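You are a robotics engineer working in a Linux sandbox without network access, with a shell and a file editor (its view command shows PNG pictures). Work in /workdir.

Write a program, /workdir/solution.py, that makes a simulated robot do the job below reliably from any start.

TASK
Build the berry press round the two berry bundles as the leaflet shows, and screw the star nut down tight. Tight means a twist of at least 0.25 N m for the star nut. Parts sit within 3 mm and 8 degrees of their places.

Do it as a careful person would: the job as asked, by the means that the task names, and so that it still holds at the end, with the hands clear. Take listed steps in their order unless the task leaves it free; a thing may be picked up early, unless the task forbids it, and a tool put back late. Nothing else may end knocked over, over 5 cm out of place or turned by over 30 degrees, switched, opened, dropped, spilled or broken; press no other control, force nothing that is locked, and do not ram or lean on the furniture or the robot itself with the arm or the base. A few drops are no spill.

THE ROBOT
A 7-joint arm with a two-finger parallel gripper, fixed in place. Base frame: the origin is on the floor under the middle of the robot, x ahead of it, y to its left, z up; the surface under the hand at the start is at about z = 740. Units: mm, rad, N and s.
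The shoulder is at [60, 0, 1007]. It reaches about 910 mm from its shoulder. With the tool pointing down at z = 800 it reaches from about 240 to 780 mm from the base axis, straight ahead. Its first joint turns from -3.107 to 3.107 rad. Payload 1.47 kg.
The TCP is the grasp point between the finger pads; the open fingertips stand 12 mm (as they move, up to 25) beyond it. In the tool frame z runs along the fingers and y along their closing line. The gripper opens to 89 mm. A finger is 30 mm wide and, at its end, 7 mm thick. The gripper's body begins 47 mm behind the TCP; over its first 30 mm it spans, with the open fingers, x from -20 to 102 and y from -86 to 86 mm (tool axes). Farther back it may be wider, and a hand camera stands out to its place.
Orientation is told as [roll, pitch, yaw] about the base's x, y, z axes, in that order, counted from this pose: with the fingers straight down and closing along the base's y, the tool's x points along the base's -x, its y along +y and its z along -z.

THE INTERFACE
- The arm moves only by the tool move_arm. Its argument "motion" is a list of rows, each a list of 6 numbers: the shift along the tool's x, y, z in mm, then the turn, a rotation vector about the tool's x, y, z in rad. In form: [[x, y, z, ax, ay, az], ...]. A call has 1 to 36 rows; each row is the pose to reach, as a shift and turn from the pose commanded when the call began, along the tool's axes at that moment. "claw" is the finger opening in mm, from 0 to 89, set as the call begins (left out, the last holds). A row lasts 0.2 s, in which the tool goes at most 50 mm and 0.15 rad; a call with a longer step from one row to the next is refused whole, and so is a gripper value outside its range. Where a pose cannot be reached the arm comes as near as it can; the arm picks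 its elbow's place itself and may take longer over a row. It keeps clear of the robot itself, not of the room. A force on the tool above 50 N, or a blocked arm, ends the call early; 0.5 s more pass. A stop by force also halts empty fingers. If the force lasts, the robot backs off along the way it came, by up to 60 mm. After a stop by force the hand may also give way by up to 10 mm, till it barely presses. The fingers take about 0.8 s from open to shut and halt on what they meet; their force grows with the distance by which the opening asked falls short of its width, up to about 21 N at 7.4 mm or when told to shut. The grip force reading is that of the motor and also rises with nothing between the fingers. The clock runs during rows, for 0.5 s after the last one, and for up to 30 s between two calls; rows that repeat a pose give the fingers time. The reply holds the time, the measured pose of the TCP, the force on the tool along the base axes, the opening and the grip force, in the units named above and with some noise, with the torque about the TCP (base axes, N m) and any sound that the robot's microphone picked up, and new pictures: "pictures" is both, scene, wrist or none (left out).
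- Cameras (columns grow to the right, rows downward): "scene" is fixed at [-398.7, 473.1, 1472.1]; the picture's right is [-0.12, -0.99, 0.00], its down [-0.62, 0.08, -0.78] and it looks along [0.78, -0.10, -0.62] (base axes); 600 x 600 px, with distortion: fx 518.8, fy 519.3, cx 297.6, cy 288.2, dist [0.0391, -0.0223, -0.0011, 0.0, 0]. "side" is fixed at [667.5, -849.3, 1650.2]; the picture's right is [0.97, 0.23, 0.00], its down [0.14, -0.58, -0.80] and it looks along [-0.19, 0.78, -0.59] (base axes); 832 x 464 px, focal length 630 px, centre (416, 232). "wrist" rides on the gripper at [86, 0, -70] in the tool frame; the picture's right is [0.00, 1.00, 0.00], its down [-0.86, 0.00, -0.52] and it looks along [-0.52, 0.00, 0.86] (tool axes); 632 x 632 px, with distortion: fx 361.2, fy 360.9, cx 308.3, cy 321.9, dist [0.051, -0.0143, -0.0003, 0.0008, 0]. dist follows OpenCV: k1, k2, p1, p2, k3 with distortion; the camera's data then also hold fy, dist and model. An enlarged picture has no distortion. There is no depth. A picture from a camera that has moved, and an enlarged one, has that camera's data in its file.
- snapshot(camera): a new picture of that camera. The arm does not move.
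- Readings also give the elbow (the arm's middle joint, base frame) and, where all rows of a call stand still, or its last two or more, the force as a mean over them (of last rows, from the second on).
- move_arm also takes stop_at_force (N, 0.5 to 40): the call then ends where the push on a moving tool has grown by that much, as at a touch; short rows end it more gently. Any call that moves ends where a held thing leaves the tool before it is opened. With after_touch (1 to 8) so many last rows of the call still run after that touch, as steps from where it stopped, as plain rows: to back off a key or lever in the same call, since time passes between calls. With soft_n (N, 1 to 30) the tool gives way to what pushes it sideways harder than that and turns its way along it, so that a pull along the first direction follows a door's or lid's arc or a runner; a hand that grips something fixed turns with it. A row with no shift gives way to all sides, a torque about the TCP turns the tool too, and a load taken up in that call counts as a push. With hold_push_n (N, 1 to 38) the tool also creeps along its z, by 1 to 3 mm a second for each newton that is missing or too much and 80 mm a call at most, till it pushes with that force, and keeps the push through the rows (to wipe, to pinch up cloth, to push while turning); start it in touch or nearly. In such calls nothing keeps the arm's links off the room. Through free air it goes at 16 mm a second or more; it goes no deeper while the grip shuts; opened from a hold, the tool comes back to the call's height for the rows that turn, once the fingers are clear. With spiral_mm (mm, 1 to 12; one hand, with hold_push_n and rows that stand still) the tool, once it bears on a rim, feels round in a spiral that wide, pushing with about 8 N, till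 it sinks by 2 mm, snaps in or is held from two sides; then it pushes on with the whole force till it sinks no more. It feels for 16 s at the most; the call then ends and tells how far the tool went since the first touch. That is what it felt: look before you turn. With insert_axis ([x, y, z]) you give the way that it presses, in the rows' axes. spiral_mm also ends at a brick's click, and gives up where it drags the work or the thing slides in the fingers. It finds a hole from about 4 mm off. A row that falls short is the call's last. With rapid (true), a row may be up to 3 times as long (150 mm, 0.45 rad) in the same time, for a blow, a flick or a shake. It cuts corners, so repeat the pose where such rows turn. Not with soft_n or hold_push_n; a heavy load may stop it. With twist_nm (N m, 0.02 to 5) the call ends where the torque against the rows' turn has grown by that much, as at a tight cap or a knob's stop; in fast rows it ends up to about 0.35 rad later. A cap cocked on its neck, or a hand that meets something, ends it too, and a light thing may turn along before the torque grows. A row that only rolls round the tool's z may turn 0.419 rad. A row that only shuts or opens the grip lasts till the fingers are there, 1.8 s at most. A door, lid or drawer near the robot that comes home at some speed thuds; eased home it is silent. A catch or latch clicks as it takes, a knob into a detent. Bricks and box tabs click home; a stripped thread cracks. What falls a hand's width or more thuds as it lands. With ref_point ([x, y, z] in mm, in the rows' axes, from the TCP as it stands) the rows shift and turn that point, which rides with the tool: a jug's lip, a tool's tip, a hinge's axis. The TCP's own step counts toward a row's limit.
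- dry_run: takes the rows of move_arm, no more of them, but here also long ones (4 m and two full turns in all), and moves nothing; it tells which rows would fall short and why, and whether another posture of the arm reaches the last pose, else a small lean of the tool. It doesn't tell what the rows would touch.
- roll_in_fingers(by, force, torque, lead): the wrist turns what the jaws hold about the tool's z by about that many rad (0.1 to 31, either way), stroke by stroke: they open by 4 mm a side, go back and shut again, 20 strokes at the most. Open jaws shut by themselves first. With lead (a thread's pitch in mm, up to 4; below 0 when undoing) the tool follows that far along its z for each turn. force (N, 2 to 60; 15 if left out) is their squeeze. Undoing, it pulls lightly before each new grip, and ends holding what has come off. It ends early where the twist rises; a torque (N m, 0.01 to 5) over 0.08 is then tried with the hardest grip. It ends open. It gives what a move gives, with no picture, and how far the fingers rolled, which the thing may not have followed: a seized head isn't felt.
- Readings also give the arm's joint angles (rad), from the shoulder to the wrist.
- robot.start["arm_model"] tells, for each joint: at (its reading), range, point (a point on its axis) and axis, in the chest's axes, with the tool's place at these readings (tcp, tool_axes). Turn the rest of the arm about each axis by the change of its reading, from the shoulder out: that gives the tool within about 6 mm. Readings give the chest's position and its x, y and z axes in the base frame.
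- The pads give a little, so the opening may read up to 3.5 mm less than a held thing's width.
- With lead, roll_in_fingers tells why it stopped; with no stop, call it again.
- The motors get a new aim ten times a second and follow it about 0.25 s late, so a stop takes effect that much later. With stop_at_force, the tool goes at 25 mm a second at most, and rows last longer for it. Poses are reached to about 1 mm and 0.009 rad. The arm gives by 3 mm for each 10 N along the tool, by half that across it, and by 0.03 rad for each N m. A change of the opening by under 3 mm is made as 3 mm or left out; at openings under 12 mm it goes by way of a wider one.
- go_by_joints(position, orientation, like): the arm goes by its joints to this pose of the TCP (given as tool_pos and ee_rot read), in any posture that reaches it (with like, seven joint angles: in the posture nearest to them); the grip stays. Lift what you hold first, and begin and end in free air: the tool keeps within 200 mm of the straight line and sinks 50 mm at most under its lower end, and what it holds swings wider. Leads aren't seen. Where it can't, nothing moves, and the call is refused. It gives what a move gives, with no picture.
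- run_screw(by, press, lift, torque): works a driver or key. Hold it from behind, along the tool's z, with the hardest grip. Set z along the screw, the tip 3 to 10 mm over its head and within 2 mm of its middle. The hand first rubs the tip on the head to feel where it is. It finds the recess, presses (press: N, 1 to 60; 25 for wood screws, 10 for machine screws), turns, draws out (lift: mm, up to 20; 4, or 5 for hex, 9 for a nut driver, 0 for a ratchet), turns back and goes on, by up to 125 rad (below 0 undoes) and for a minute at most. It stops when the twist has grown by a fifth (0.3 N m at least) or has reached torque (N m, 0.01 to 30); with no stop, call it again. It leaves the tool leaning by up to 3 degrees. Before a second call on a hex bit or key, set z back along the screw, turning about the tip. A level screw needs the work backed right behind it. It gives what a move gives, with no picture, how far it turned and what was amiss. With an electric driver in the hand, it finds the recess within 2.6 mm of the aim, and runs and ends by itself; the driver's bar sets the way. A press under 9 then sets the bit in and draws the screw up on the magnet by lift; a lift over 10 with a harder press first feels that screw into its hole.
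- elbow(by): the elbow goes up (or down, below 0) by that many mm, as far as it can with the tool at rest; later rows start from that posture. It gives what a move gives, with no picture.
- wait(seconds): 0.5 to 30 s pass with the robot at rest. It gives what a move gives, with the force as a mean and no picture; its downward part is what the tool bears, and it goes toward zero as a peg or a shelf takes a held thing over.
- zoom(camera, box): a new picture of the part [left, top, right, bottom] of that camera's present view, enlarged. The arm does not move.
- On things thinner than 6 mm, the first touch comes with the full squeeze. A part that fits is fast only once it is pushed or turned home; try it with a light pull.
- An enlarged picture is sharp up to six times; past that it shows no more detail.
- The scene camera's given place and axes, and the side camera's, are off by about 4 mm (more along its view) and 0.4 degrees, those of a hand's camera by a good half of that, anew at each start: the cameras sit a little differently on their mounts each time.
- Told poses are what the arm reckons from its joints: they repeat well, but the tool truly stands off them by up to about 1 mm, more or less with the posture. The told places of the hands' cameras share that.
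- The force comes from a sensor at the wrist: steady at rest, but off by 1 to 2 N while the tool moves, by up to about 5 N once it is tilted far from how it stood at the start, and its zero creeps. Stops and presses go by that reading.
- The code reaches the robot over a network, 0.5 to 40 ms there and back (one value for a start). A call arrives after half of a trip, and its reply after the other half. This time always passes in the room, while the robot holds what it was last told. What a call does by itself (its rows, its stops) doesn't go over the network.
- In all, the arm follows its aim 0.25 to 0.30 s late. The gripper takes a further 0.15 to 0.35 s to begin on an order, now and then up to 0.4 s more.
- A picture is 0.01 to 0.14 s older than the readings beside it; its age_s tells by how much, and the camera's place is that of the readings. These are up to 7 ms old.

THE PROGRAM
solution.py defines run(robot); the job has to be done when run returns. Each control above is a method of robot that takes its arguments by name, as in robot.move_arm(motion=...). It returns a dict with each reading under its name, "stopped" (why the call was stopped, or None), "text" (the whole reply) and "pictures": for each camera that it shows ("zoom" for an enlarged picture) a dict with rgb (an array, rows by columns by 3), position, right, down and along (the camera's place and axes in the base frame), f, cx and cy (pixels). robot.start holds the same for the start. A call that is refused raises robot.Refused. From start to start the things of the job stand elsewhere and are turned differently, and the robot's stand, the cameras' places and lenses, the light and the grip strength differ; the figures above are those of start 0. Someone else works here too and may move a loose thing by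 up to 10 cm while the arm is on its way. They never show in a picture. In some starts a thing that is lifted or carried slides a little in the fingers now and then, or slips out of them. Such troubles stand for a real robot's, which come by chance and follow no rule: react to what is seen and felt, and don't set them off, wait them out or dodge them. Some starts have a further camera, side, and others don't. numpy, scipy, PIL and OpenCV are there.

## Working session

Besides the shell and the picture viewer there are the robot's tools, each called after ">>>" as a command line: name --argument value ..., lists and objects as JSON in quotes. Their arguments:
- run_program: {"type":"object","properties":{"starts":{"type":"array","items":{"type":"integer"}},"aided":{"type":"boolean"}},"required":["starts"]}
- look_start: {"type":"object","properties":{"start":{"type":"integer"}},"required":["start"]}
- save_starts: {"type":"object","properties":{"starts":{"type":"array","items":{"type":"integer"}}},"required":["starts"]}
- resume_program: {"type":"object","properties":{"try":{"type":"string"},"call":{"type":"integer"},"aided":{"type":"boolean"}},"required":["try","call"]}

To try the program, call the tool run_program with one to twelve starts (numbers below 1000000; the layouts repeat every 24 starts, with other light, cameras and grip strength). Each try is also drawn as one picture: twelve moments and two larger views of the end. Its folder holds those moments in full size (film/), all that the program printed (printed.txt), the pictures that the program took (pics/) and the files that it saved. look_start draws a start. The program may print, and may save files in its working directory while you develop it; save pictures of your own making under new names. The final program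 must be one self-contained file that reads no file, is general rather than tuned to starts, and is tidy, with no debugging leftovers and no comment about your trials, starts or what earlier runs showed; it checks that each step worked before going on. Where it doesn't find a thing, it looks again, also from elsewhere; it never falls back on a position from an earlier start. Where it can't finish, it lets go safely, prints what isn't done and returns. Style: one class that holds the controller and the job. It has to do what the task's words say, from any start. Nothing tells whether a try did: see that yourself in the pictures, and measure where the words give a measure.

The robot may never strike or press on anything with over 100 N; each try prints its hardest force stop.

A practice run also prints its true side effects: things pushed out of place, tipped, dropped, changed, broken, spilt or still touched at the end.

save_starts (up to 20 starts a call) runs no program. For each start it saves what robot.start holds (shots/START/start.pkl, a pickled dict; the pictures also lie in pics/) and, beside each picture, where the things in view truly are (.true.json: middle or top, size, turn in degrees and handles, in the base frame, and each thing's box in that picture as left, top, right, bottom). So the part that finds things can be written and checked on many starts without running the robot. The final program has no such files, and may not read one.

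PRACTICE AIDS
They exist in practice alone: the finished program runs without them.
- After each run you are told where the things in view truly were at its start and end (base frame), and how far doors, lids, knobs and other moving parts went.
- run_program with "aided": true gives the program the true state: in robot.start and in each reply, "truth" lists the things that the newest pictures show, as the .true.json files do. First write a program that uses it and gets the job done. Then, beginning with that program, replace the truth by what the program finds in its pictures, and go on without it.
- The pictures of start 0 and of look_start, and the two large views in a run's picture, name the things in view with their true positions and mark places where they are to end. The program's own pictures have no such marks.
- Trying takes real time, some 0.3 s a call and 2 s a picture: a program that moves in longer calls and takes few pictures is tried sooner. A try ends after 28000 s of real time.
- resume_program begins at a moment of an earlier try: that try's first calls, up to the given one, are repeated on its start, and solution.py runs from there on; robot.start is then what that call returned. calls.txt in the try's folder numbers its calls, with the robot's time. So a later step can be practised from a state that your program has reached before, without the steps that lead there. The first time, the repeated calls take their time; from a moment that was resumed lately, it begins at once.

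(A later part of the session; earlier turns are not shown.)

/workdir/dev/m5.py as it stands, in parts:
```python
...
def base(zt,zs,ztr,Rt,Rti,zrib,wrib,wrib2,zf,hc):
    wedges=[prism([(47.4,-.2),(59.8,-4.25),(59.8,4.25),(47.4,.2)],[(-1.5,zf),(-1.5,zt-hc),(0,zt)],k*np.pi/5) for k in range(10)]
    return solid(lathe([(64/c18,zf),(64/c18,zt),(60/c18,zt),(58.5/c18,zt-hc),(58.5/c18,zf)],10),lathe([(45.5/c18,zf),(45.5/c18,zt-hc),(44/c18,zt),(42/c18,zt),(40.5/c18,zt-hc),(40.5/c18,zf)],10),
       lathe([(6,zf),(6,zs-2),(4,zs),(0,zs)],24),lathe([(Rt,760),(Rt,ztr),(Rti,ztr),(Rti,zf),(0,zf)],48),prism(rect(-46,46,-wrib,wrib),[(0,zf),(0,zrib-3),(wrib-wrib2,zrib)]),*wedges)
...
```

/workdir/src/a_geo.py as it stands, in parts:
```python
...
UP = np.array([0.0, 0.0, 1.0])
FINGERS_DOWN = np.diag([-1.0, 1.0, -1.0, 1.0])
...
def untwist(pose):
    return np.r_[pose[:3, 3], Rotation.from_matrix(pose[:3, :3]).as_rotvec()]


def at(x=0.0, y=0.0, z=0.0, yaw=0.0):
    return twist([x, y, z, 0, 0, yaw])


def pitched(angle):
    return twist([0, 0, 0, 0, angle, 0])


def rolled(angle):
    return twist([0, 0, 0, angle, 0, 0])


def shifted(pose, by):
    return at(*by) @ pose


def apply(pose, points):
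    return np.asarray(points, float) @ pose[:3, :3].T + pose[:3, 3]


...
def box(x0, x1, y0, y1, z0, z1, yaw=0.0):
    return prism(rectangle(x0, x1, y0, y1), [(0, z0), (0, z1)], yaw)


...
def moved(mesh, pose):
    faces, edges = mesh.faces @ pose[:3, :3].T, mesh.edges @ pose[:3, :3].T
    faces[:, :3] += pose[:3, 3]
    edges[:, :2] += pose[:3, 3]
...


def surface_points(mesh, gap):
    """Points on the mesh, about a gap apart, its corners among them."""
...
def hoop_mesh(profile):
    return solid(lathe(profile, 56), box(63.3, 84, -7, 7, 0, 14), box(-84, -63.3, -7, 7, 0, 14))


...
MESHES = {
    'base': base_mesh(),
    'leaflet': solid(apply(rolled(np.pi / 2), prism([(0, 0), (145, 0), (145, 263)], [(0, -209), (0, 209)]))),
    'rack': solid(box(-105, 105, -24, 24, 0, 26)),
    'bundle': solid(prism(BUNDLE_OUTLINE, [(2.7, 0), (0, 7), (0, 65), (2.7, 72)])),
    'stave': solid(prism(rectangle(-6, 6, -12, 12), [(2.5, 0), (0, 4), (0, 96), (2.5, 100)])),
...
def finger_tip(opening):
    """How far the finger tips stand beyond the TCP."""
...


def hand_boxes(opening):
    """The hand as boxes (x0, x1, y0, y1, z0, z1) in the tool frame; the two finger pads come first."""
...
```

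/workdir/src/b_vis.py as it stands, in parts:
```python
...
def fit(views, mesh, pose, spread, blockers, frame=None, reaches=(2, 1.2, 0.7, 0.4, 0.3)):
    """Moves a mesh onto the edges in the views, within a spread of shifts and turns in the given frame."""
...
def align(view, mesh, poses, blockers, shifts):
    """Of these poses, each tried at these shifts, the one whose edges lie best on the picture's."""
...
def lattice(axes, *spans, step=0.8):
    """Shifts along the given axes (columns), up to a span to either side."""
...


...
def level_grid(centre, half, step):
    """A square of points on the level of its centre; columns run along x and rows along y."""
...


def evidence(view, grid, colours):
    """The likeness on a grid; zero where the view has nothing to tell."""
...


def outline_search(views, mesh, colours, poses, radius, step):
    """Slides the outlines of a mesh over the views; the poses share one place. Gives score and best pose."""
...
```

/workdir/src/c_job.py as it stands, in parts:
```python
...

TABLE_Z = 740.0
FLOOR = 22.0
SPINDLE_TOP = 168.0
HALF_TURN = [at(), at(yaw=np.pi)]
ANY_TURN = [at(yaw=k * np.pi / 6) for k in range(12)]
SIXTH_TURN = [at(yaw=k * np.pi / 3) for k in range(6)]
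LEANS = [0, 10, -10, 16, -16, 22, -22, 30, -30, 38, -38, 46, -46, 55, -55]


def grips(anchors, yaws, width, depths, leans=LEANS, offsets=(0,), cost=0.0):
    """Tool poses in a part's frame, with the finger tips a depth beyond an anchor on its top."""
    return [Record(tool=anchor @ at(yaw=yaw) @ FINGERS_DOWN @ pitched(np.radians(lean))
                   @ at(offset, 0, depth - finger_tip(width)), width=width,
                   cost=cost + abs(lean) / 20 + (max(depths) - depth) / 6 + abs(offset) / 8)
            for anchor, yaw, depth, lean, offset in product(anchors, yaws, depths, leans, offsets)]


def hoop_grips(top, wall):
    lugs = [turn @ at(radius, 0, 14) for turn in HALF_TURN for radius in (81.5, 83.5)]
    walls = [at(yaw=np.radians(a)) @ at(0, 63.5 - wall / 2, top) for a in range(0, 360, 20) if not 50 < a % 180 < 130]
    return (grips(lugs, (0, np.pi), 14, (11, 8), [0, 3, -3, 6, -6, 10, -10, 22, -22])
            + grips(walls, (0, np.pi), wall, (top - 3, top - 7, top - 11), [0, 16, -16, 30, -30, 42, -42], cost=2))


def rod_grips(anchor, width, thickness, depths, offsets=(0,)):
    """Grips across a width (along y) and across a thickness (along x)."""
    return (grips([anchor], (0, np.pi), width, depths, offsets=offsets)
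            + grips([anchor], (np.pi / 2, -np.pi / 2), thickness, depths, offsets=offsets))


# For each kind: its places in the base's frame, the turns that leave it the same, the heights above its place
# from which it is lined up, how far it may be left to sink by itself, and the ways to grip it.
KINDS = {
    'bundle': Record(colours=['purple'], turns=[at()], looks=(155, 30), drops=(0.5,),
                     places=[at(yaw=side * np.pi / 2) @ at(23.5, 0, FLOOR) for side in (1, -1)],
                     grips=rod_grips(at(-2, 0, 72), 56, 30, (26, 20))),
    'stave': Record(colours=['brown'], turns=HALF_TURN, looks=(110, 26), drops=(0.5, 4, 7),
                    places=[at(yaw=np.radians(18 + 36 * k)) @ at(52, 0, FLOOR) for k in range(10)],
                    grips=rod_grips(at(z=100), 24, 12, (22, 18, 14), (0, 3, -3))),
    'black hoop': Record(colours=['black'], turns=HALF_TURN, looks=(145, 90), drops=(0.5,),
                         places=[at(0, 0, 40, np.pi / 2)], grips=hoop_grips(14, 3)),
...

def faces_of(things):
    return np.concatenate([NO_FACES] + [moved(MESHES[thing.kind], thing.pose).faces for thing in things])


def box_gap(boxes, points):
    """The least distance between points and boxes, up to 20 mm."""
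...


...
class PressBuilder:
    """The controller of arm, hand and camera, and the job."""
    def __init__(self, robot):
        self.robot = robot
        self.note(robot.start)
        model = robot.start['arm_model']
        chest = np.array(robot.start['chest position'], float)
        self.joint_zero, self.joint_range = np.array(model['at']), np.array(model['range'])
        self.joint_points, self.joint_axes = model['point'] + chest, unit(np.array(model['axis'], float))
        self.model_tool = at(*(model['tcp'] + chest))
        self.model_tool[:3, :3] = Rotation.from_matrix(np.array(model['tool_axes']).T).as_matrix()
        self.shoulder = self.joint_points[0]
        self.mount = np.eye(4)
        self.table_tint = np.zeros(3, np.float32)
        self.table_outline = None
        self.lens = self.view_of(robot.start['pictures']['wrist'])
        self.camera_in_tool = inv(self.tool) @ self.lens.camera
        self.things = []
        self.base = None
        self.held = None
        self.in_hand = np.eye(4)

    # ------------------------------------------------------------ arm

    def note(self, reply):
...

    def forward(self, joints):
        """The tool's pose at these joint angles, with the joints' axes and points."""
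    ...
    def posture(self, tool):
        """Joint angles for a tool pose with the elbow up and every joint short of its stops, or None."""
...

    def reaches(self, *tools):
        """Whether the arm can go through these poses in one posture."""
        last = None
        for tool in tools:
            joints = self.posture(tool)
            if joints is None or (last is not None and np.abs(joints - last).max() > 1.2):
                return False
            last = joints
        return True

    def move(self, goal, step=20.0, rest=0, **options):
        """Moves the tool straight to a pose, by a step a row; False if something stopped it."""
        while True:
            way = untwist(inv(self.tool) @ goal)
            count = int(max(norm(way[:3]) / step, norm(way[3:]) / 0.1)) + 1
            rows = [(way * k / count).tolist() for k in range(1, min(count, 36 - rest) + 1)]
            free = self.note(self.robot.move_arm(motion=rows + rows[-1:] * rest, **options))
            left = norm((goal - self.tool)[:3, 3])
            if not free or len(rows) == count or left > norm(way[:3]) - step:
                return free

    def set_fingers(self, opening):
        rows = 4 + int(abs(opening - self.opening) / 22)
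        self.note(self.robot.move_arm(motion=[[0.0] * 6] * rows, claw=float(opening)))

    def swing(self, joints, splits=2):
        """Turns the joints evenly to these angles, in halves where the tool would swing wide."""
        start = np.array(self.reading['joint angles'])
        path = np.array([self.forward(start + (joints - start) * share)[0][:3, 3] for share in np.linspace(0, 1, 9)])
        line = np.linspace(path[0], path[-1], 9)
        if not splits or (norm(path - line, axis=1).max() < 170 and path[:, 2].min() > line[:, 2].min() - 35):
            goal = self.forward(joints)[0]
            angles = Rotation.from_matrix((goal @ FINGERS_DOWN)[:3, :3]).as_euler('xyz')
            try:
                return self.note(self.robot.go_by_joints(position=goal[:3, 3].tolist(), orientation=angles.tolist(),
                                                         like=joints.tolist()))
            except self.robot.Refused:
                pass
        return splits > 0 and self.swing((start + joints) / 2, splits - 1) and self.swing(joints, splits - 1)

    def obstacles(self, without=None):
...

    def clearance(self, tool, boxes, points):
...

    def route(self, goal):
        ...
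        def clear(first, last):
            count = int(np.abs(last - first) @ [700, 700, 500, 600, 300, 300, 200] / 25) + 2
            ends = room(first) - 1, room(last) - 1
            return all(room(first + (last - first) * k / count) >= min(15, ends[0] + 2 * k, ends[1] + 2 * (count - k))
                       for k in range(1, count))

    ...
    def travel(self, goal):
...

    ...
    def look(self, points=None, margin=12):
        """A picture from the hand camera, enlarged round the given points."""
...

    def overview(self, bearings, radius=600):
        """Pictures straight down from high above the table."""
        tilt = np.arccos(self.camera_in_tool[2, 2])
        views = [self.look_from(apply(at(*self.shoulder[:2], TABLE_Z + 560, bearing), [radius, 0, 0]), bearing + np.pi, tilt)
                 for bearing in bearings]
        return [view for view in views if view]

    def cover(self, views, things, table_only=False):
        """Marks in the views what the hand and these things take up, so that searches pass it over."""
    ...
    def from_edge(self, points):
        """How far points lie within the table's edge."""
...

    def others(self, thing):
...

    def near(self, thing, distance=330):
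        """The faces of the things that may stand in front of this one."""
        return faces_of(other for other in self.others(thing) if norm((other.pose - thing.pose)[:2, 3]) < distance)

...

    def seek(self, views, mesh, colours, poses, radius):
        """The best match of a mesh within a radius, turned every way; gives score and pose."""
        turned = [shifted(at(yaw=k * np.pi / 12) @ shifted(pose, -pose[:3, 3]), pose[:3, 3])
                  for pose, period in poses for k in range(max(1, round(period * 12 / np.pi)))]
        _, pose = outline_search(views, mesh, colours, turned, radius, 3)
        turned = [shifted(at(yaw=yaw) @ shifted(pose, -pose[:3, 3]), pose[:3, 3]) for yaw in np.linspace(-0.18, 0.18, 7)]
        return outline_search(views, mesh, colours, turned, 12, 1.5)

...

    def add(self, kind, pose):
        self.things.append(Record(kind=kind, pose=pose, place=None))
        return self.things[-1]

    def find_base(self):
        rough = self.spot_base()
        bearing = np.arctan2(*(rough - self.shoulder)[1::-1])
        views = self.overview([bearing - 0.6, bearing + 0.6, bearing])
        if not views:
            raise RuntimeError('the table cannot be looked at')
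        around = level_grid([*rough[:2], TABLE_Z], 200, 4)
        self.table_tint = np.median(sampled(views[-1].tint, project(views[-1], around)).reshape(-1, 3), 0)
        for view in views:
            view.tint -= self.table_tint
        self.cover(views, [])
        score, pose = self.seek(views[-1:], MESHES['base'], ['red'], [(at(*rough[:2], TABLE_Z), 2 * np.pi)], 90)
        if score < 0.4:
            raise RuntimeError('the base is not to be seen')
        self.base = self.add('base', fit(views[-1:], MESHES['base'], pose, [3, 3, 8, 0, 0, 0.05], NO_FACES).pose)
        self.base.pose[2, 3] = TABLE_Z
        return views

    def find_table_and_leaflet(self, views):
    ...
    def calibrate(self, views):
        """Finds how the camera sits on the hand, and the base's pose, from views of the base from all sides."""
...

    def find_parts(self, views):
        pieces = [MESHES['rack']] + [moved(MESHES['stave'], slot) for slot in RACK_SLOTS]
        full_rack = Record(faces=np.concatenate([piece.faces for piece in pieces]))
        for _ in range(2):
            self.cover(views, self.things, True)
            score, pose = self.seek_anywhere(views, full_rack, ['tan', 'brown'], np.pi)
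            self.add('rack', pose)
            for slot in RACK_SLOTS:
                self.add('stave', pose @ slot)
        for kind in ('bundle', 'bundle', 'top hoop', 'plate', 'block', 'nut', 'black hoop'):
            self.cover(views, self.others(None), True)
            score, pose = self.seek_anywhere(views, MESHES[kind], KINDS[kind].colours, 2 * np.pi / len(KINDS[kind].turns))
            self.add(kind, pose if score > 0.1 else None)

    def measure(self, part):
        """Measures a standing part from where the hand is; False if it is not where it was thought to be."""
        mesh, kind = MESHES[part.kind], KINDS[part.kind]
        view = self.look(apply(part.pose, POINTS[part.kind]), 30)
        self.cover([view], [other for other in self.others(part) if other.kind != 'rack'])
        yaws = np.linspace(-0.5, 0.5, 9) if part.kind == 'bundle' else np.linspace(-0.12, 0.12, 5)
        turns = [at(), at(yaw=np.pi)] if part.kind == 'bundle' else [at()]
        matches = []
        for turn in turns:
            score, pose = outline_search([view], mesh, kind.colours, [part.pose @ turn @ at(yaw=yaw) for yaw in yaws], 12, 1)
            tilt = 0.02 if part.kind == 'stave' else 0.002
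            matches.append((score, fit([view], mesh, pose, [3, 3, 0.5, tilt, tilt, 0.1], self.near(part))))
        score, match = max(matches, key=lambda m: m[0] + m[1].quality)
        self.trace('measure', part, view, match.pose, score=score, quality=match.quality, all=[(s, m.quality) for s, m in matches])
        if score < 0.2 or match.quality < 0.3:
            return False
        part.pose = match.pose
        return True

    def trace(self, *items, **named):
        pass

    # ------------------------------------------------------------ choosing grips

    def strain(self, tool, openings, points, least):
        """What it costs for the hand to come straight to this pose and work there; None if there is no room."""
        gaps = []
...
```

View /workdir/dev/t.png

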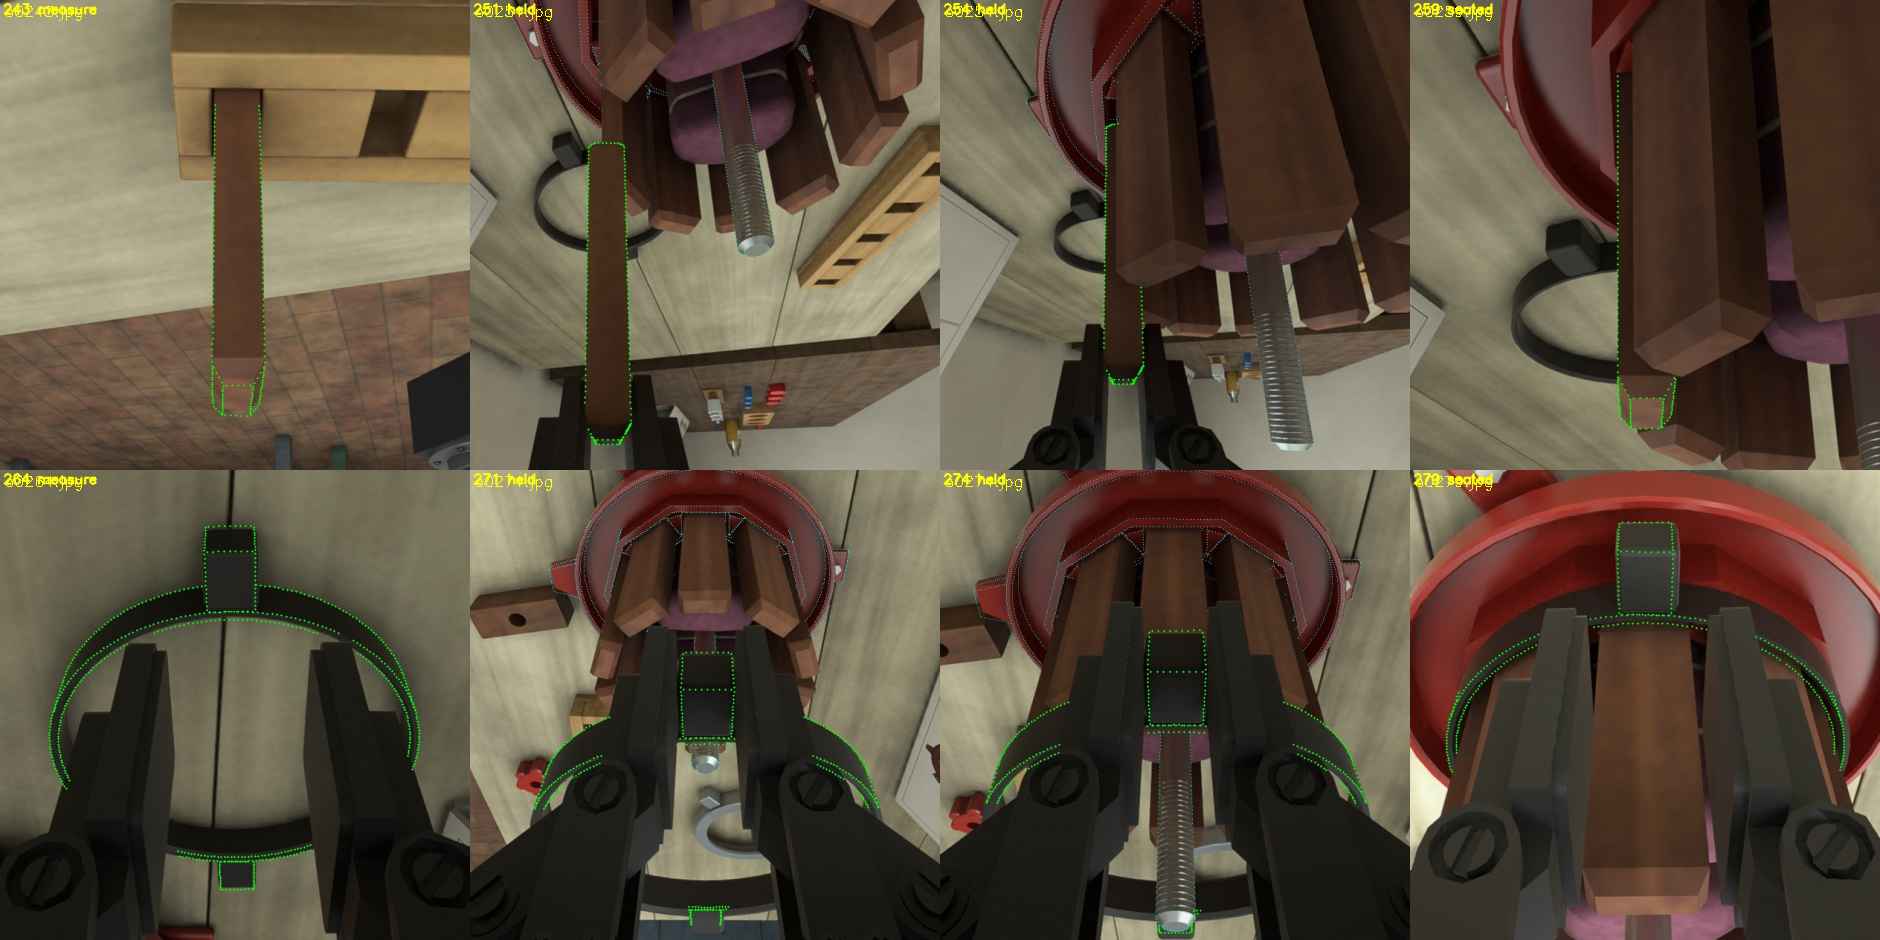

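```bash
cd /workdir
python - <<'E'
s=open('src/a_geo.py').read()
s=s.replace("box(63.3, 84, -7, 7, 0, 14), box(-84, -63.3, -7, 7, 0, 14)","box(63, 84, -7.7, 7.7, 0, 14), box(-84, -63, -7.7, 7.7, 0, 14)")
s=s.replace('''def apply(pose, points):''','''def turned(pose, yaw):
    """The pose, turned where it is about the upright."""
    return shifted(at(yaw=yaw) @ shifted(pose, -pose[:3, 3]), pose[:3, 3])


def apply(pose, points):''')
open('src/a_geo.py','w').write(s)

s=open('src/c_job.py').read()
a=s.index('TABLE_Z = '); b=s.index('def faces_of')
s=s[:a]+'''TABLE_Z = 740.0
FLOOR = 22.0
SPINDLE_TOP = 168.0
THREAD_PITCH = 2.0
TIGHT = 0.25
PLAY = 10.0
LEANS = [0, 10, -10, 16, -16, 22, -22, 30, -30, 38, -38, 46, -46, 55, -55]
POINTS = {kind: surface_points(mesh, 12 if kind == 'leaflet' else 3) for kind, mesh in MESHES.items()}
RACK_SLOTS = [at(44 * k, 0, 8) for k in range(-2, 3)]
NO_FACES = np.zeros((0, 4, 3))


def evenly(count):
    return [at(yaw=k * 2 * np.pi / count) for k in range(count)]


def grips(anchors, width, depths, leans=LEANS, offsets=(0,), cost=0.0):
    """Tool poses in a part's frame: closing along an anchor's y, the finger tips a depth beyond it."""
    return [Record(tool=anchor @ FINGERS_DOWN @ pitched(np.radians(lean)) @ at(offset, 0, depth - finger_tip(width)),
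                   width=width, cost=cost + abs(lean) / 20 + (max(depths) - depth) / 6 + abs(offset) / 8)
            for anchor, depth, lean, offset in product(anchors, depths, leans, offsets)]


def side_grips(anchors, width, side):
    """Slanting grips that stop short of a side, so that a part lying on that side can be stood up."""
    return [Record(tool=anchor @ at(sign * (side - 2.5)) @ FINGERS_DOWN @ pitched(-sign * np.radians(lean))
                   @ at(sign * 16, 0, -finger_tip(width)), width=width, cost=3 + abs(lean - 45) / 20)
            for anchor, sign, lean in product(anchors, (1, -1), (35, 45, 55, 65))]


def bar_grips(anchors, width, thickness, depths, offsets=(0,)):
    """Grips on a bar's top end, across its width (along y) and across its thickness (along x)."""
    result = []
    for yaw, across, other in ((0, width, thickness), (np.pi / 2, thickness, width)):
        tops = [anchor @ at(yaw=yaw) for anchor in anchors]
        result += grips(tops, across, depths, offsets=offsets)
        result += side_grips([top @ at(z=-depth) for top in tops for depth in depths[::2]], across, other / 2)
    return result


def hoop_grips(top, wall):
    lugs = [at(radius, 0, 14) @ turn for radius in (81.5, 83.5) for turn in evenly(2)]
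    walls = [at(yaw=np.radians(a)) @ at(0, 63.5 - wall / 2, top) @ turn for a in range(-48, 49, 16) for turn in evenly(2)]
    return (grips(lugs, 16, (11, 8), [0, 3, -3, 6, -6, 10, -10, 22, -22])
            + grips(walls, wall, (top - 3, top - 7, top - 11), [0, 16, -16, 30, -30, 42, -42], cost=2))


# For each kind, in the leaflet's order: the turns that leave it the same, whether it is the same upside down, the
# other ways it can lie, its places in the base's frame, the heights above them from which it is lined up, how far
# it may be left to sink by itself, and its grips.
QUARTER = np.pi / 2
KINDS = {
    'bundle': Record(colours=['purple'], turns=evenly(1), flips=True,
                     lies=[pitched(-QUARTER), pitched(QUARTER), rolled(QUARTER)],
                     places=[at(yaw=side * QUARTER) @ at(23.5, 0, FLOOR) for side in (1, -1)], looks=(155, 30),
                     drops=(0.5,), grips=bar_grips([at(-1, 0, 72) @ turn for turn in evenly(2)], 56, 30, (26, 20))),
    'stave': Record(colours=['brown'], turns=evenly(2), flips=True, lies=[pitched(QUARTER), rolled(QUARTER)],
                    places=[at(yaw=np.radians(18 + 36 * k)) @ at(52, 0, FLOOR) for k in range(10)], looks=(110, 26),
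                    drops=(0.5, 4, 7), grips=bar_grips([at(z=100)], 24, 12, (22, 18, 14), (0, 3, -3))),
    'black hoop': Record(colours=['black'], turns=evenly(2), flips=True, lies=[], places=[at(0, 0, 40, QUARTER)],
                         looks=(145, 90), drops=(0.5,), grips=hoop_grips(14, 3)),
    'top hoop': Record(colours=['grey'], turns=evenly(2), flips=False, lies=[], places=[at(0, 0, FLOOR + 86, QUARTER)],
                       looks=(77, 22), drops=(0.5,), grips=hoop_grips(17, 13.5)),
    'plate': Record(colours=['tan'], turns=evenly(12), flips=False, lies=[], places=[at(z=FLOOR + 72)], looks=(84,),
                    drops=(0.5,), grips=grips([at(z=40)], 34, (20, 15))),
    'block': Record(colours=['brown'], turns=evenly(2), flips=True, lies=[rolled(QUARTER), pitched(QUARTER)],
                    places=[at(0, 0, FLOOR + 112, QUARTER)], looks=(44,), drops=(0.5,),
                    grips=bar_grips([at(z=22)], 28, 70, (17, 13, 9))),
    'nut': Record(colours=['red'], turns=evenly(6), flips=False, lies=[], places=[at(z=SPINDLE_TOP)], looks=(10,),
                  drops=(0.0,), grips=grips([at(z=19)], 43, (15, 11, 7))),
}


def alike(kind):
    """The motions that leave a part of this kind looking the same."""
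    flip = at(z=POINTS[kind][:, 2].max()) @ rolled(np.pi)
    return KINDS[kind].turns + [flip @ turn for turn in KINDS[kind].turns if KINDS[kind].flips]


def resting(kind, lie, spot):
    """The pose of a part that lies in this way with its middle over a spot on the table."""
    points = apply(lie, POINTS[kind])
    return shifted(lie, np.r_[spot[:2] - (points.min(0) + points.max(0))[:2] / 2, TABLE_Z - points[:, 2].min()])


def middle(thing):
    return apply(thing.pose, UP * POINTS[thing.kind][:, 2].max() / 2)


'''+s[b:]

s=s.replace('''        self.in_hand = np.eye(4)
''','''        self.in_hand = np.eye(4)
        self.grip_width = 0.0
''')
a=s.index('    def reaches'); b=s.index('    def move(')
s=s[:a]+'''    def reach(self, *tools):
        """The joint angles at the first of these poses, if the arm can go through them all in one posture."""
        postures = []
        for tool in tools:
            postures.append(self.posture(tool))
            if postures[-1] is None or np.abs(postures[-1] - postures[0]).max() > 1.2:
                return None
        return postures[0]

'''+s[b:]
a=s.index('    def set_fingers'); b=s.index('    def swing')
s=s[:a]+'''    def set_fingers(self, opening):
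        opening = float(min(opening, 89))
        for _ in range(2):
            if abs(opening - self.opening) < 2.5:
                return
            self.note(self.robot.move_arm(motion=[[0.0] * 6], claw=opening))
            if opening == 0:
                return

'''+s[b:]
s=s.replace('''            ends = room(first) - 1, room(last) - 1
            return all(room(first + (last - first) * k / count) >= min(15, ends[0] + 2 * k, ends[1] + 2 * (count - k))
                       for k in range(1, count))''','''            ends = [(0.7 * room(end), self.forward(end)[0][:3, 3]) for end in (first, last)]
            for joints in np.linspace(first, last, count + 1)[1:-1]:
                spot = self.forward(joints)[0][:3, 3]
                if room(joints) < min(15, *(gap + 0.06 * norm(spot - end) for gap, end in ends)):
                    return False
            return True''')
a=s.index('    def seek(self'); b=s.index('    def add(')
s=s[:a]+'''    def seek(self, views, mesh, colours, pose, period, radius):
        """The best match of a mesh within a radius of a pose, turned every way; gives score and pose."""
        yaws = np.arange(0, period - 0.01, np.pi / 12)
        _, pose = outline_search(views, mesh, colours, [self.spun(mesh, pose, yaw) for yaw in yaws], radius, 3)
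        yaws = np.linspace(-0.18, 0.18, 7)
        return outline_search(views, mesh, colours, [self.spun(mesh, pose, yaw) for yaw in yaws], 12, 1.5)

    @staticmethod
    def spun(mesh, pose, yaw):
        pivot = at(*apply(pose, UP * mesh.faces[:, :3, 2].max() / 2))
        return pivot @ at(yaw=yaw) @ inv(pivot) @ pose

    def likely_spots(self, views, colours, height):
        """The spots on the table where these colours show most."""
        grid = level_grid(apply(self.base.pose, UP * height), 750, 5)
        heat = cv2.GaussianBlur(sum(np.maximum(evidence(view, grid, colours), 0) for view in views), (0, 0), 4)
        spots = []
        for _ in range(4):
            row, column = np.unravel_index(heat.argmax(), heat.shape)
            if not spots or heat[row, column] > 0.02:
                spots.append(grid[row, column])
            cv2.circle(heat, (int(column), int(row)), 18, 0, -1)
        return spots

    def seek_part(self, views, part, fallen):
        """Looks for a part in the views, standing or, if it may have fallen, lying any way."""
        kind = KINDS[part.kind]
        self.cover(views, self.others(part), True)
        ways = [(at(), 2 * np.pi / len(kind.turns))] + [(lie, np.pi) for lie in kind.lies if fallen]
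        matches = [self.seek(views, MESHES[part.kind], kind.colours, resting(part.kind, lie, spot), period, 90)
                   for spot in self.likely_spots(views, kind.colours, 15) for lie, period in ways]
        score, pose = max(matches, key=lambda match: match[0])
        part.pose = pose if score > 0.15 else None
        self.trace('found', part, views[-1], pose, score=score, all=[round(float(m[0]), 2) for m in matches])

'''+s[b:]
s=s.replace("['red'], [(at(*rough[:2], TABLE_Z), 2 * np.pi)], 90)","['red'], at(*rough[:2], TABLE_Z), 2 * np.pi, 90)")
s=s[:s.index('    def find_parts')]+'''    def find_parts(self, views):
        pieces = [MESHES['rack']] + [moved(MESHES['stave'], slot) for slot in RACK_SLOTS]
        full_rack = Record(faces=np.concatenate([piece.faces for piece in pieces]))
        for _ in range(2):
            self.cover(views, self.things, True)
            matches = [self.seek(views, full_rack, ['tan', 'brown'], at(*spot[:2], TABLE_Z), np.pi, 90)
                       for spot in self.likely_spots(views, ['tan', 'brown'], 40)]
            score, pose = max(matches, key=lambda match: match[0])
            if score < 0.3:
                raise RuntimeError('a rack of staves is not to be seen')
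            self.add('rack', pose)
            for slot in RACK_SLOTS:
                self.add('stave', pose @ slot)
        for kind in ('bundle', 'bundle', 'top hoop', 'plate', 'block', 'nut', 'black hoop'):
            self.seek_part(views, self.add(kind, None), False)

    def review(self, views):
        """Drops the loose parts that the views show to be gone, and looks for all the missing ones."""
        loose = [thing for thing in self.things if thing.kind in KINDS and thing.place is None]
        for part in loose:
            if part.pose is not None:
                self.cover(views, self.others(part), True)
                if outline_search(views, MESHES[part.kind], KINDS[part.kind].colours, [part.pose], 4, 1)[0] < -0.3:
                    part.pose = None
        for part in loose:
            if part.pose is None:
                self.seek_part(views, part, True)

    def look_round(self, spot):
        """Two pictures of a spot on the table, from either side of it."""
        bearing = np.arctan2(*(spot - self.shoulder)[1::-1])
        radius = np.clip(norm((spot - self.shoulder)[:2]), 420, 680)
        return self.overview([bearing - 0.16, bearing + 0.16], radius, 420)

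    def search(self, part):
        """Looks for a missing part: round the spot where it was last, then over the whole table."""
        self.review(self.look_round(part.last_seen))
        bearing = np.arctan2(*(self.base.pose[:3, 3] - self.shoulder)[1::-1])
        for turns, radius in (((-0.6, 0, 0.6), 600), ((0.9, 0.3, -0.3, -0.9), 500)):
            if part.pose is None:
                self.review(self.overview(bearing + np.array(turns), radius))
        return part.pose is not None

    def measure(self, part):
        """Measures a loose part from where the hand is; False if it is not where it was thought to be."""
        mesh, colours = MESHES[part.kind], KINDS[part.kind].colours
        view = self.look(apply(part.pose, POINTS[part.kind]), 30)
        self.cover([view], [other for other in self.others(part) if other.kind != 'rack'])
        standing_bundle = part.kind == 'bundle' and abs(part.pose[2, 2]) > 0.9
        yaws = np.linspace(-1, 1, 9) * (0.5 if standing_bundle else 0.1)
        matches = []
        for side in (0, np.pi) if standing_bundle else (0,):
            score, pose = outline_search([view], mesh, colours, [self.spun(mesh, part.pose, side + yaw) for yaw in yaws], 12, 1)
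            tilt = 0.02 if part.kind == 'stave' else 0.003
            frame = at(*apply(pose, UP * POINTS[part.kind][:, 2].max() / 2))
            matches.append((score, fit([view], mesh, pose, [3, 3, 0.5, tilt, tilt, 0.1], self.near(part), frame)))
        score, match = max(matches, key=lambda m: m[0] + m[1].quality)
        self.trace('measure', part, view, match.pose, score=score, quality=match.quality)
        if score < 0.1 or match.quality < 0.4:
            return False
        part.pose = match.pose
        return True

    def measure_held(self, points):
        """Measures how the part sits in the fingers, where it may have slid; gives the view."""
        part = self.held
        mesh, pose = MESHES[part.kind], self.tool @ self.in_hand
        part.pose = pose
        view = self.look(np.concatenate([apply(pose, POINTS[part.kind]), points]), 25)
        pads, blockers = self.tool @ at(z=finger_tip(self.opening) - 10), self.near(part)
        spread = [3, 1, 3, 0.02, 0.08, 0.02]
        match = fit([view], mesh, pose, spread, blockers, pads)
        swung = [pads @ pitched(angle) @ inv(pads) @ pose for angle in sorted(np.linspace(-0.4, 0.4, 33), key=abs)]
        slid = fit([view], mesh, align(view, mesh, swung, blockers, lattice(pads[:3, :3], 12, 0, 12, step=1.5)),
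                   spread, blockers, pads)
        qualities = match.quality, slid.quality
        match = slid if slid.quality > match.quality + 0.05 else match
        self.trace('held', part, view, match.pose, quality=qualities, slid=untwist(inv(pads) @ match.pose @ inv(pose) @ pads))
        part.pose = match.pose
        self.in_hand = inv(self.tool) @ part.pose
        return view

    def trace(self, *items, **named):
        pass

    # ------------------------------------------------------------ choosing grips

    def obstacles_round(self, spot, without):
        points = self.obstacles(without)
        return points[norm((points - spot)[:, :2], axis=1) < 420]

    def strain(self, tool, width, points, least):
        """What it costs for the hand to come straight to this pose and work there; None if there is no room."""
        if tool[2, 2] > -0.3:
            return None
        gaps = []
        for back, play in ((0, 0), (0, PLAY), (12, PLAY), (30, PLAY), (60, PLAY)):
            gaps.append(self.clearance(tool @ at(z=-back), hand_boxes(width + play), points))
            if gaps[-1] < least:
                return None
        return 6 / min(gaps + [6]) - 1

    def ways_in(self, part, place):
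        """The grips with which the part can be put into this place, the easiest first."""
        kind, ways = KINDS[part.kind], []
        points = self.obstacles_round(self.base.pose[:3, 3], part)
        for grip, turn in product(sorted(kind.grips, key=lambda grip: grip.cost), kind.turns):
            if ways and grip.cost > min(way.cost for way in ways) + 3.5:
                break
            if part.kind == 'nut' and grip.tool[2, 2] > -0.999:
                continue
            for drop in kind.drops:
                tool = self.base.pose @ place @ turn @ at(z=drop) @ grip.tool
                strain = self.strain(tool, grip.width, points, 1.0)
                joints = None if strain is None else self.reach(tool, shifted(tool, UP * kind.looks[0]), tool @ at(z=-50))
                if joints is not None:
                    winding = (joints[6] + 3) / 3 if part.kind == 'nut' else 0
                    ways.append(Record(grip=grip, support=self.base, place=place @ turn, drop=drop, looks=kind.looks,
                                       joints=joints, cost=grip.cost + strain + drop / 4 + winding))
                    if strain < 0.5:
                        break
        return sorted(ways, key=lambda way: way.cost)

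    def access(self, part, pose, grip, points):
        """The cost and joint angles of taking the part at this pose, or of leaving it there; None if impossible."""
        tool = pose @ grip.tool
        strain = self.strain(tool, grip.width, points, 1.5)
        if strain is None or box_gap(hand_boxes(grip.width + PLAY), apply(inv(grip.tool), POINTS[part.kind])) < 1:
            return None
        joints = self.reach(tool, tool @ at(z=-65), shifted(tool, 30 * UP))
        return None if joints is None else Record(cost=strain, joints=joints)

    def direct_plan(self, part, pose, ways):
        """The easiest way to take the part at this pose and put it in its place with one grip."""
        best, known = None, {}
        points = self.obstacles_round(pose[:3, 3], part)
        for way, (index, turn) in product(ways, enumerate(alike(part.kind))):
            if best and way.cost >= best.cost:
                break
            if (id(way.grip), index) not in known:
                known[id(way.grip), index] = self.access(part, pose @ turn, way.grip, points)
            pick = known[id(way.grip), index]
            if pick:
                winding = abs(pick.joints[6] - way.joints[6]) + abs(pick.joints[6] - self.reading['joint angles'][6])
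                cost = way.cost + pick.cost + winding / 10
                if not best or cost < best.cost:
                    best = Record(turn=turn, way=way, cost=cost)
        return best

    def stops(self, part):
        """Groups of places where the part can be stood for a new grip: empty rack slots, or free spots on the table."""
        if part.kind == 'stave':
            staves = [other.pose[:3, 3] for other in self.others(part) if other.kind == 'stave']
            slots = [(rack, slot) for rack in self.things if rack.kind == 'rack' for slot in RACK_SLOTS
                     if all(norm(apply(rack.pose, slot[:3, 3]) - stave) > 15 for stave in staves)]
            slots.sort(key=lambda item: norm(apply(item[0].pose, item[1][:3, 3]) - self.shoulder))
            return [[Record(support=rack, place=slot @ turn, drop=1.0, looks=(110, 26)) for turn in evenly(2)]
                    for rack, slot in slots]
        spots = level_grid(self.base.pose[:3, 3], 700, 20).reshape(-1, 3)
        reach = norm((spots - self.shoulder)[:, :2], axis=1)
        size = norm(POINTS[part.kind][:, :2], axis=1).max()
        spots = spots[(reach > 380) & (reach < 690) & (self.from_edge(spots) > size + 25)]
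        room = cKDTree(self.obstacles(part)[:, :2]).query(spots[:, :2])[0] - size
        merit = np.minimum(room, 90) - 0.08 * norm((spots - part.pose[:3, 3])[:, :2], axis=1)
        chosen = []
        for k in np.argsort(-merit):
            if room[k] > 8 and len(chosen) < 8 and all(norm(spots[k] - spot) > 70 for spot in chosen):
                chosen.append(spots[k])
        return [[Record(support=None, place=at(*spot) @ turn, drop=0.0, looks=(30,)) for turn in evenly(12)]
                for spot in chosen]

    def way_aside(self, part, picks, ways):
        """The easiest of these picks, with a stop from which the part can be taken on to its place."""
        for group in self.stops(part) if picks else []:
            plans = []
            for stop in group:
                pose = stop.support.pose @ stop.place if stop.support else stop.place
                points = self.obstacles_round(pose[:3, 3], part)
                for pick in picks:
                    there = self.access(part, pose, pick.grip, points)
                    if there:
                        onward = self.direct_plan(part, pose, ways[:40])
                        if onward:
                            cost = pick.cost + there.cost + onward.cost + np.abs(there.joints - pick.joints)[4:].sum() / 4
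                            plans.append(Record(turn=pick.turn, way=Record(grip=pick.grip, **vars(stop)), cost=cost))
                        break
            if plans:
                return min(plans, key=lambda plan: plan.cost)
        return None

    def plan(self, part, ways):
        """How to grip the part and where to take it: to its place, or to a stop on the way."""
        direct = self.direct_plan(part, part.pose, ways)
        if direct and direct.cost < ways[0].cost + 3.5:
            return direct
        points, picks = self.obstacles_round(part.pose[:3, 3], part), []
        for grip, turn in product(sorted(KINDS[part.kind].grips, key=lambda grip: grip.cost), alike(part.kind)):
            pick = self.access(part, part.pose @ turn, grip, points) if len(picks) < 24 else None
            if pick:
                picks.append(Record(grip=grip, turn=turn, joints=pick.joints, cost=grip.cost + pick.cost))
        staged = self.way_aside(part, sorted(picks, key=lambda pick: pick.cost), ways)
        return direct if direct and (not staged or direct.cost < staged.cost + 2) else staged

    # ------------------------------------------------------------ handling

    def holding(self):
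        return max(0.5 * self.grip_width, self.grip_width - 7) < self.opening < self.grip_width + 5

    def lose(self, part):
        part.last_seen, part.pose, part.place, self.held = middle(part), None, None, None

    def pick(self, part, plan):
        """Takes the part; False if it was not where it was thought to be or the grip failed."""
        grip = plan.way.grip
        part.pose = thought = part.pose @ plan.turn
        if not self.travel(part.pose @ grip.tool @ at(z=-65)):
            grip.cost += 2
            return False
        self.set_fingers(grip.width + PLAY)
        if not self.measure(part):
            self.lose(part)
            return False
        tool = part.pose @ grip.tool
        change = untwist(inv(thought) @ part.pose)
        if norm(change[3:]) > 0.7 or not self.access(part, part.pose, grip, self.obstacles(part)):
            return False
        self.move(tool @ at(z=-45))
        if self.move(tool, 5, stop_at_force=5):
            self.set_fingers(0)
            self.grip_width = grip.width
            self.trace('gripped', part, width=grip.width, opening=self.opening, force=self.reading['grasp_force'])
            if self.holding():
                self.held, self.in_hand = part, inv(self.tool) @ part.pose
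                self.move(shifted(self.tool, 30 * UP), 8)
                return True
            self.set_fingers(grip.width + PLAY)
        self.move(tool @ at(z=-65), 10)
        self.lose(part)
        return False

    def let_go(self):
        self.held.pose, self.held = self.tool @ self.in_hand, None
        self.set_fingers(self.grip_width + PLAY)
        self.move(self.tool @ at(z=-50), 12)

    def line_up(self, way):
        """Looks at the held part and at what is to take it; gives the pose that the part is to get."""
        if not way.support:
            self.measure_held(np.zeros((0, 3)))
            return way.place
        support = way.support
        points = apply(support.pose, POINTS[support.kind])
        view = self.measure_held(points[norm((points - apply(support.pose, way.place[:3, 3]))[:, :2], axis=1) < 70])
        match = fit([view], MESHES[support.kind], support.pose, [1, 1, 1, 0.002, 0.002, 0.01], self.near(support),
                    reaches=(1.5, 1, 0.7, 0.4, 0.3))
        self.trace('base', support, view, match.pose, quality=match.quality, off=untwist(inv(support.pose) @ match.pose))
        return (match.pose if match.quality > 0.5 else support.pose) @ way.place

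    def can_finish(self, way, goal):
        """Whether the hand, with the part sitting as it does, has room and reach to bring it to the goal."""
        tool = shifted(goal, UP * way.drop) @ inv(self.in_hand)
        return (self.strain(tool, self.grip_width, self.obstacles(self.held), 0.3) is not None
                and self.reach(tool, shifted(tool, UP * way.looks[0])) is not None)

    def deliver(self, way):
        """Lines the held part up and lowers it until it is home; False if it is not."""
        goal = way.support.pose @ way.place if way.support else way.place

        def above(height):
            return shifted(goal, UP * height) @ inv(self.in_hand)

        if not self.travel(above(way.looks[0])):
            return False
        for _ in range(3):
            for height in way.looks:
                if height != way.looks[0] and not self.move(above(height), 5, stop_at_force=5):
                    break
                if not self.holding():
                    return False
                goal = self.line_up(way)
                if not self.can_finish(way, goal):
                    self.move(shifted(self.tool, UP * (way.looks[0] - height)), 8)
                    return False
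                if np.abs(untwist(inv(self.tool) @ above(height)) / [1, 1, 4, 0.02, 0.02, 0.02]).max() > 0.5:
                    self.move(above(height), 5, rest=1)
            else:
                self.move(above(way.drop), 2.5, stop_at_force=5)
                short = (self.tool - above(way.drop))[2, 3]
                self.trace('lowered', self.held, left=(self.tool - above(way.drop))[:3, 3], force=self.reading['ft_force'])
                if short < 2.5 and self.holding():
                    return True
            if not self.holding():
                return False
            self.move(shifted(self.tool, UP * (above(way.looks[0]) - self.tool)[2, 3]), 8)
        return False

    def put_aside(self, ways):
        """Stands a part that is badly held or did not go in where it can be gripped anew."""
        part = self.held
        part.pose = self.tool @ self.in_hand
        grip = Record(tool=inv(self.in_hand), width=self.grip_width)
        plan = self.way_aside(part, [Record(grip=grip, turn=at(), joints=self.reading['joint angles'], cost=0)], ways)
        if plan and self.deliver(plan.way):
            self.let_go()

    def seated(self, part, place):
        """Looks whether a part that has been let go sits in its place."""
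        view = self.look(apply(part.pose, POINTS[part.kind]), 20)
        pose = self.base.pose @ place
        match = fit([view], MESHES[part.kind], pose, [1.5, 1.5, 3, 0.03, 0.03, 0.1], self.near(part))
        self.trace('seated', part, view, match.pose, quality=match.quality, off=untwist(inv(pose) @ match.pose))
        return True

    # ------------------------------------------------------------ the job

    def fit_next(self, kind):
        taken = [thing.place for thing in self.things if thing.place is not None]
        place = next(place for place in KINDS[kind].places if not any(place is other for other in taken))
        loose = [thing for thing in self.things if thing.kind == kind and thing.place is None]
        part = min(loose, key=lambda thing: 0 if thing.pose is None else norm(thing.pose[:3, 3] - self.shoulder))
        for _ in range(10):
            if part.pose is None and not self.search(part):
                raise RuntimeError(f'the {kind} is not to be found')
            ways = self.ways_in(part, place)
            plan = self.plan(part, ways) if ways else None
            self.trace('plan', part, plan=plan and [plan.way.grip.tool, plan.way.grip.width, plan.way.support and plan.way.support.kind, plan.way.drop, plan.cost])
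            if plan is None:
                raise RuntimeError(f'the {kind} cannot be gripped')
            if not self.pick(part, plan):
                continue
            if self.deliver(plan.way):
                if kind == 'nut' and plan.way.support:
                    part.place = place
                    return
                self.let_go()
                if plan.way.support is self.base and self.seated(part, plan.way.place):
                    part.pose, part.place = self.base.pose @ plan.way.place, place
                    return
            elif self.holding():
                self.put_aside(ways)
            if self.held and self.holding():
                break
            if self.held:
                part.pose = self.tool @ self.in_hand
                self.lose(part)
                self.set_fingers(89)
        raise RuntimeError(f'the {kind} is not in its place')

    def survey(self):
        views = self.find_base()
        self.find_table_and_leaflet(views)
        self.calibrate(views)
        self.find_parts(views)

    def build(self):
        for kind, info in KINDS.items():
            while sum(thing.kind == kind and thing.place is not None for thing in self.things) < len(info.places):
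                self.fit_next(kind)


def run(robot):
    builder = PressBuilder(robot)
    builder.survey()
    builder.build()
'''
s=s.replace("Record(kind=kind, pose=pose, place=None))","Record(kind=kind, pose=pose, place=None, last_seen=self.base and self.base.pose[:3, 3]))")
s=s.replace("def overview(self, bearings, radius=600):","def overview(self, bearings, radius=600, height=560):").replace("TABLE_Z + 560, bearing","TABLE_Z + height, bearing")
s=s.replace('''        return faces_of(other for other in self.others(thing) if''','''        return faces_of(other for other in self.others(thing) if thing.pose is None or''')
open('src/c_job.py','w').write(s)
s=open('src/a_geo.py').read()
a=s.index('def turned('); b=s.index('def apply(')
open('src/a_geo.py','w').write(s[:a]+s[b:])
E
cat > dev/k8.py <<'E'
# offline plan check on every layout, with things as surveyed (runs given) or from truth
exec(open('/workdir/dev/lib.py').read())
b=builder('010_start0/s_end.pkl'); b.base.pose[2,3]=740
b.reading={'joint angles':np.zeros(7)}
for kind,info in KINDS.items():
    for place in info.places:
        t=time.time(); part=min([x for x in b.things if x.kind==kind and x.place is None],key=lambda x:norm(x.pose[:3,3]-b.shoulder))
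        ways=b.ways_in(part,place); p=b.plan(part,ways)
        print(kind,len(ways),short(p and [p.way.grip.tool,p.way.grip.width,p.way.support and p.way.support.kind,p.way.drop,p.cost]),round(time.time()-t,1))
        part.pose,part.place=b.base.pose@place,place
# lying parts
b=builder('010_start0/s_end.pkl'); b.reading={'joint angles':np.zeros(7)}
for kind in ('stave','bundle','block'):
  for lie in KINDS[kind].lies:
    for yaw in (0,1,2):
        part=min([x for x in b.things if x.kind==kind],key=lambda x:norm(x.pose[:3,3]-b.shoulder)); keep=part.pose; t=time.time()
        part.pose=resting(kind,at(yaw=yaw)@lie,np.array([260,620.])); ways=b.ways_in(part,KINDS[kind].places[0]); p=b.plan(part,ways)
        print(kind,short(p and [p.way.grip.tool,p.way.grip.width,p.way.support and p.way.support.kind,p.cost]),round(time.time()-t,1),end='; '); part.pose=keep
    print()
E
python dev/k8.py
```

```text
bundle 35 [<-2 0 68 y-0 t16> 56 base 0.50 1.09] 1.2
bundle 33 [<-1 -1 71 y-90 t30> 30 None 0.00 3.22] 3.4
stave 396 [<0 0 103 y180 t0> 24 base 0.50 0.28] 9.6
stave 138 [<0 1 104 y-90 t30> 12 base 0.50 3.11] 9.2
stave 38 [<-0 -1 108 y-90 t30> 12 base 0.50 3.23] 9.6
stave 128 [<0 1 104 y-90 t38> 12 base 0.50 3.29] 10.9
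stave 222 [<0 1 104 y-90 t38> 12 base 0.50 3.23] 10.5
stave 226 [<0 1 104 y-90 t38> 12 base 0.50 3.28] 10.8
stave 112 [<-0 -1 108 y-90 t30> 12 base 0.50 3.35] 10.9
stave 63 [<0 1 108 y-90 t30> 12 base 0.50 3.42] 10.9
stave 160 [<0 1 104 y-90 t38> 12 base 0.50 3.29] 11.3
stave 84 [<-0 -7 109 y-90 t38> 12 base 7 5.52] 10.1
black hoop 52 [<84 0 31 y-0 t0> 16 base 0.50 0.85] 5.9
top hoop 144 [<82 0 31 y180 t0> 16 base 0.50 0.79] 3.4
plate 290 [<0 0 45 y180 t0> 34 base 0.50 0.17] 10.5
block 91 [<-0 -2 27 y-90 t16> 70 base 0.50 3.63] 8.7
nut 15 [<0 0 28 y180 t0> 43 base 0.00 1.01] 0.3
stave None 8.5; stave None 8.6; stave None 8.4; 
stave [<0 20 87 y-90 t55> 12 base 5.29] 8.4; stave [<-0 -20 92 y-90 t45> 12 base 4.89] 8.5; stave [<-0 -20 74 y-90 t65> 12 rack 6.64] 9.1; 
bundle None 1.3; bundle None 1.6; bundle None 1.4; 
bundle [<-15 0 50 y180 t45> 56 base 5.00] 1.8; bundle [<-15 0 45 y180 t55> 56 base 5.85] 1.7; bundle [<-15 0 50 y180 t45> 56 base 5.16] 2.0; 
bundle [<-1 4 47 y-90 t55> 30 None 7.48] 1.9; bundle [<-1 -0 71 y90 t22> 30 None 3.91] 2.4; bundle None 1.8; 
block None 5.3; block None 9.1; block None 4.2; 
block [<-6 0 27 y180 t46> 28 base 2.76] 2.2; block [<-6 0 27 y180 t55> 28 base 3.09] 2.3; block [<-3 0 29 y180 t22> 28 base 1.62] 2.0; 
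```

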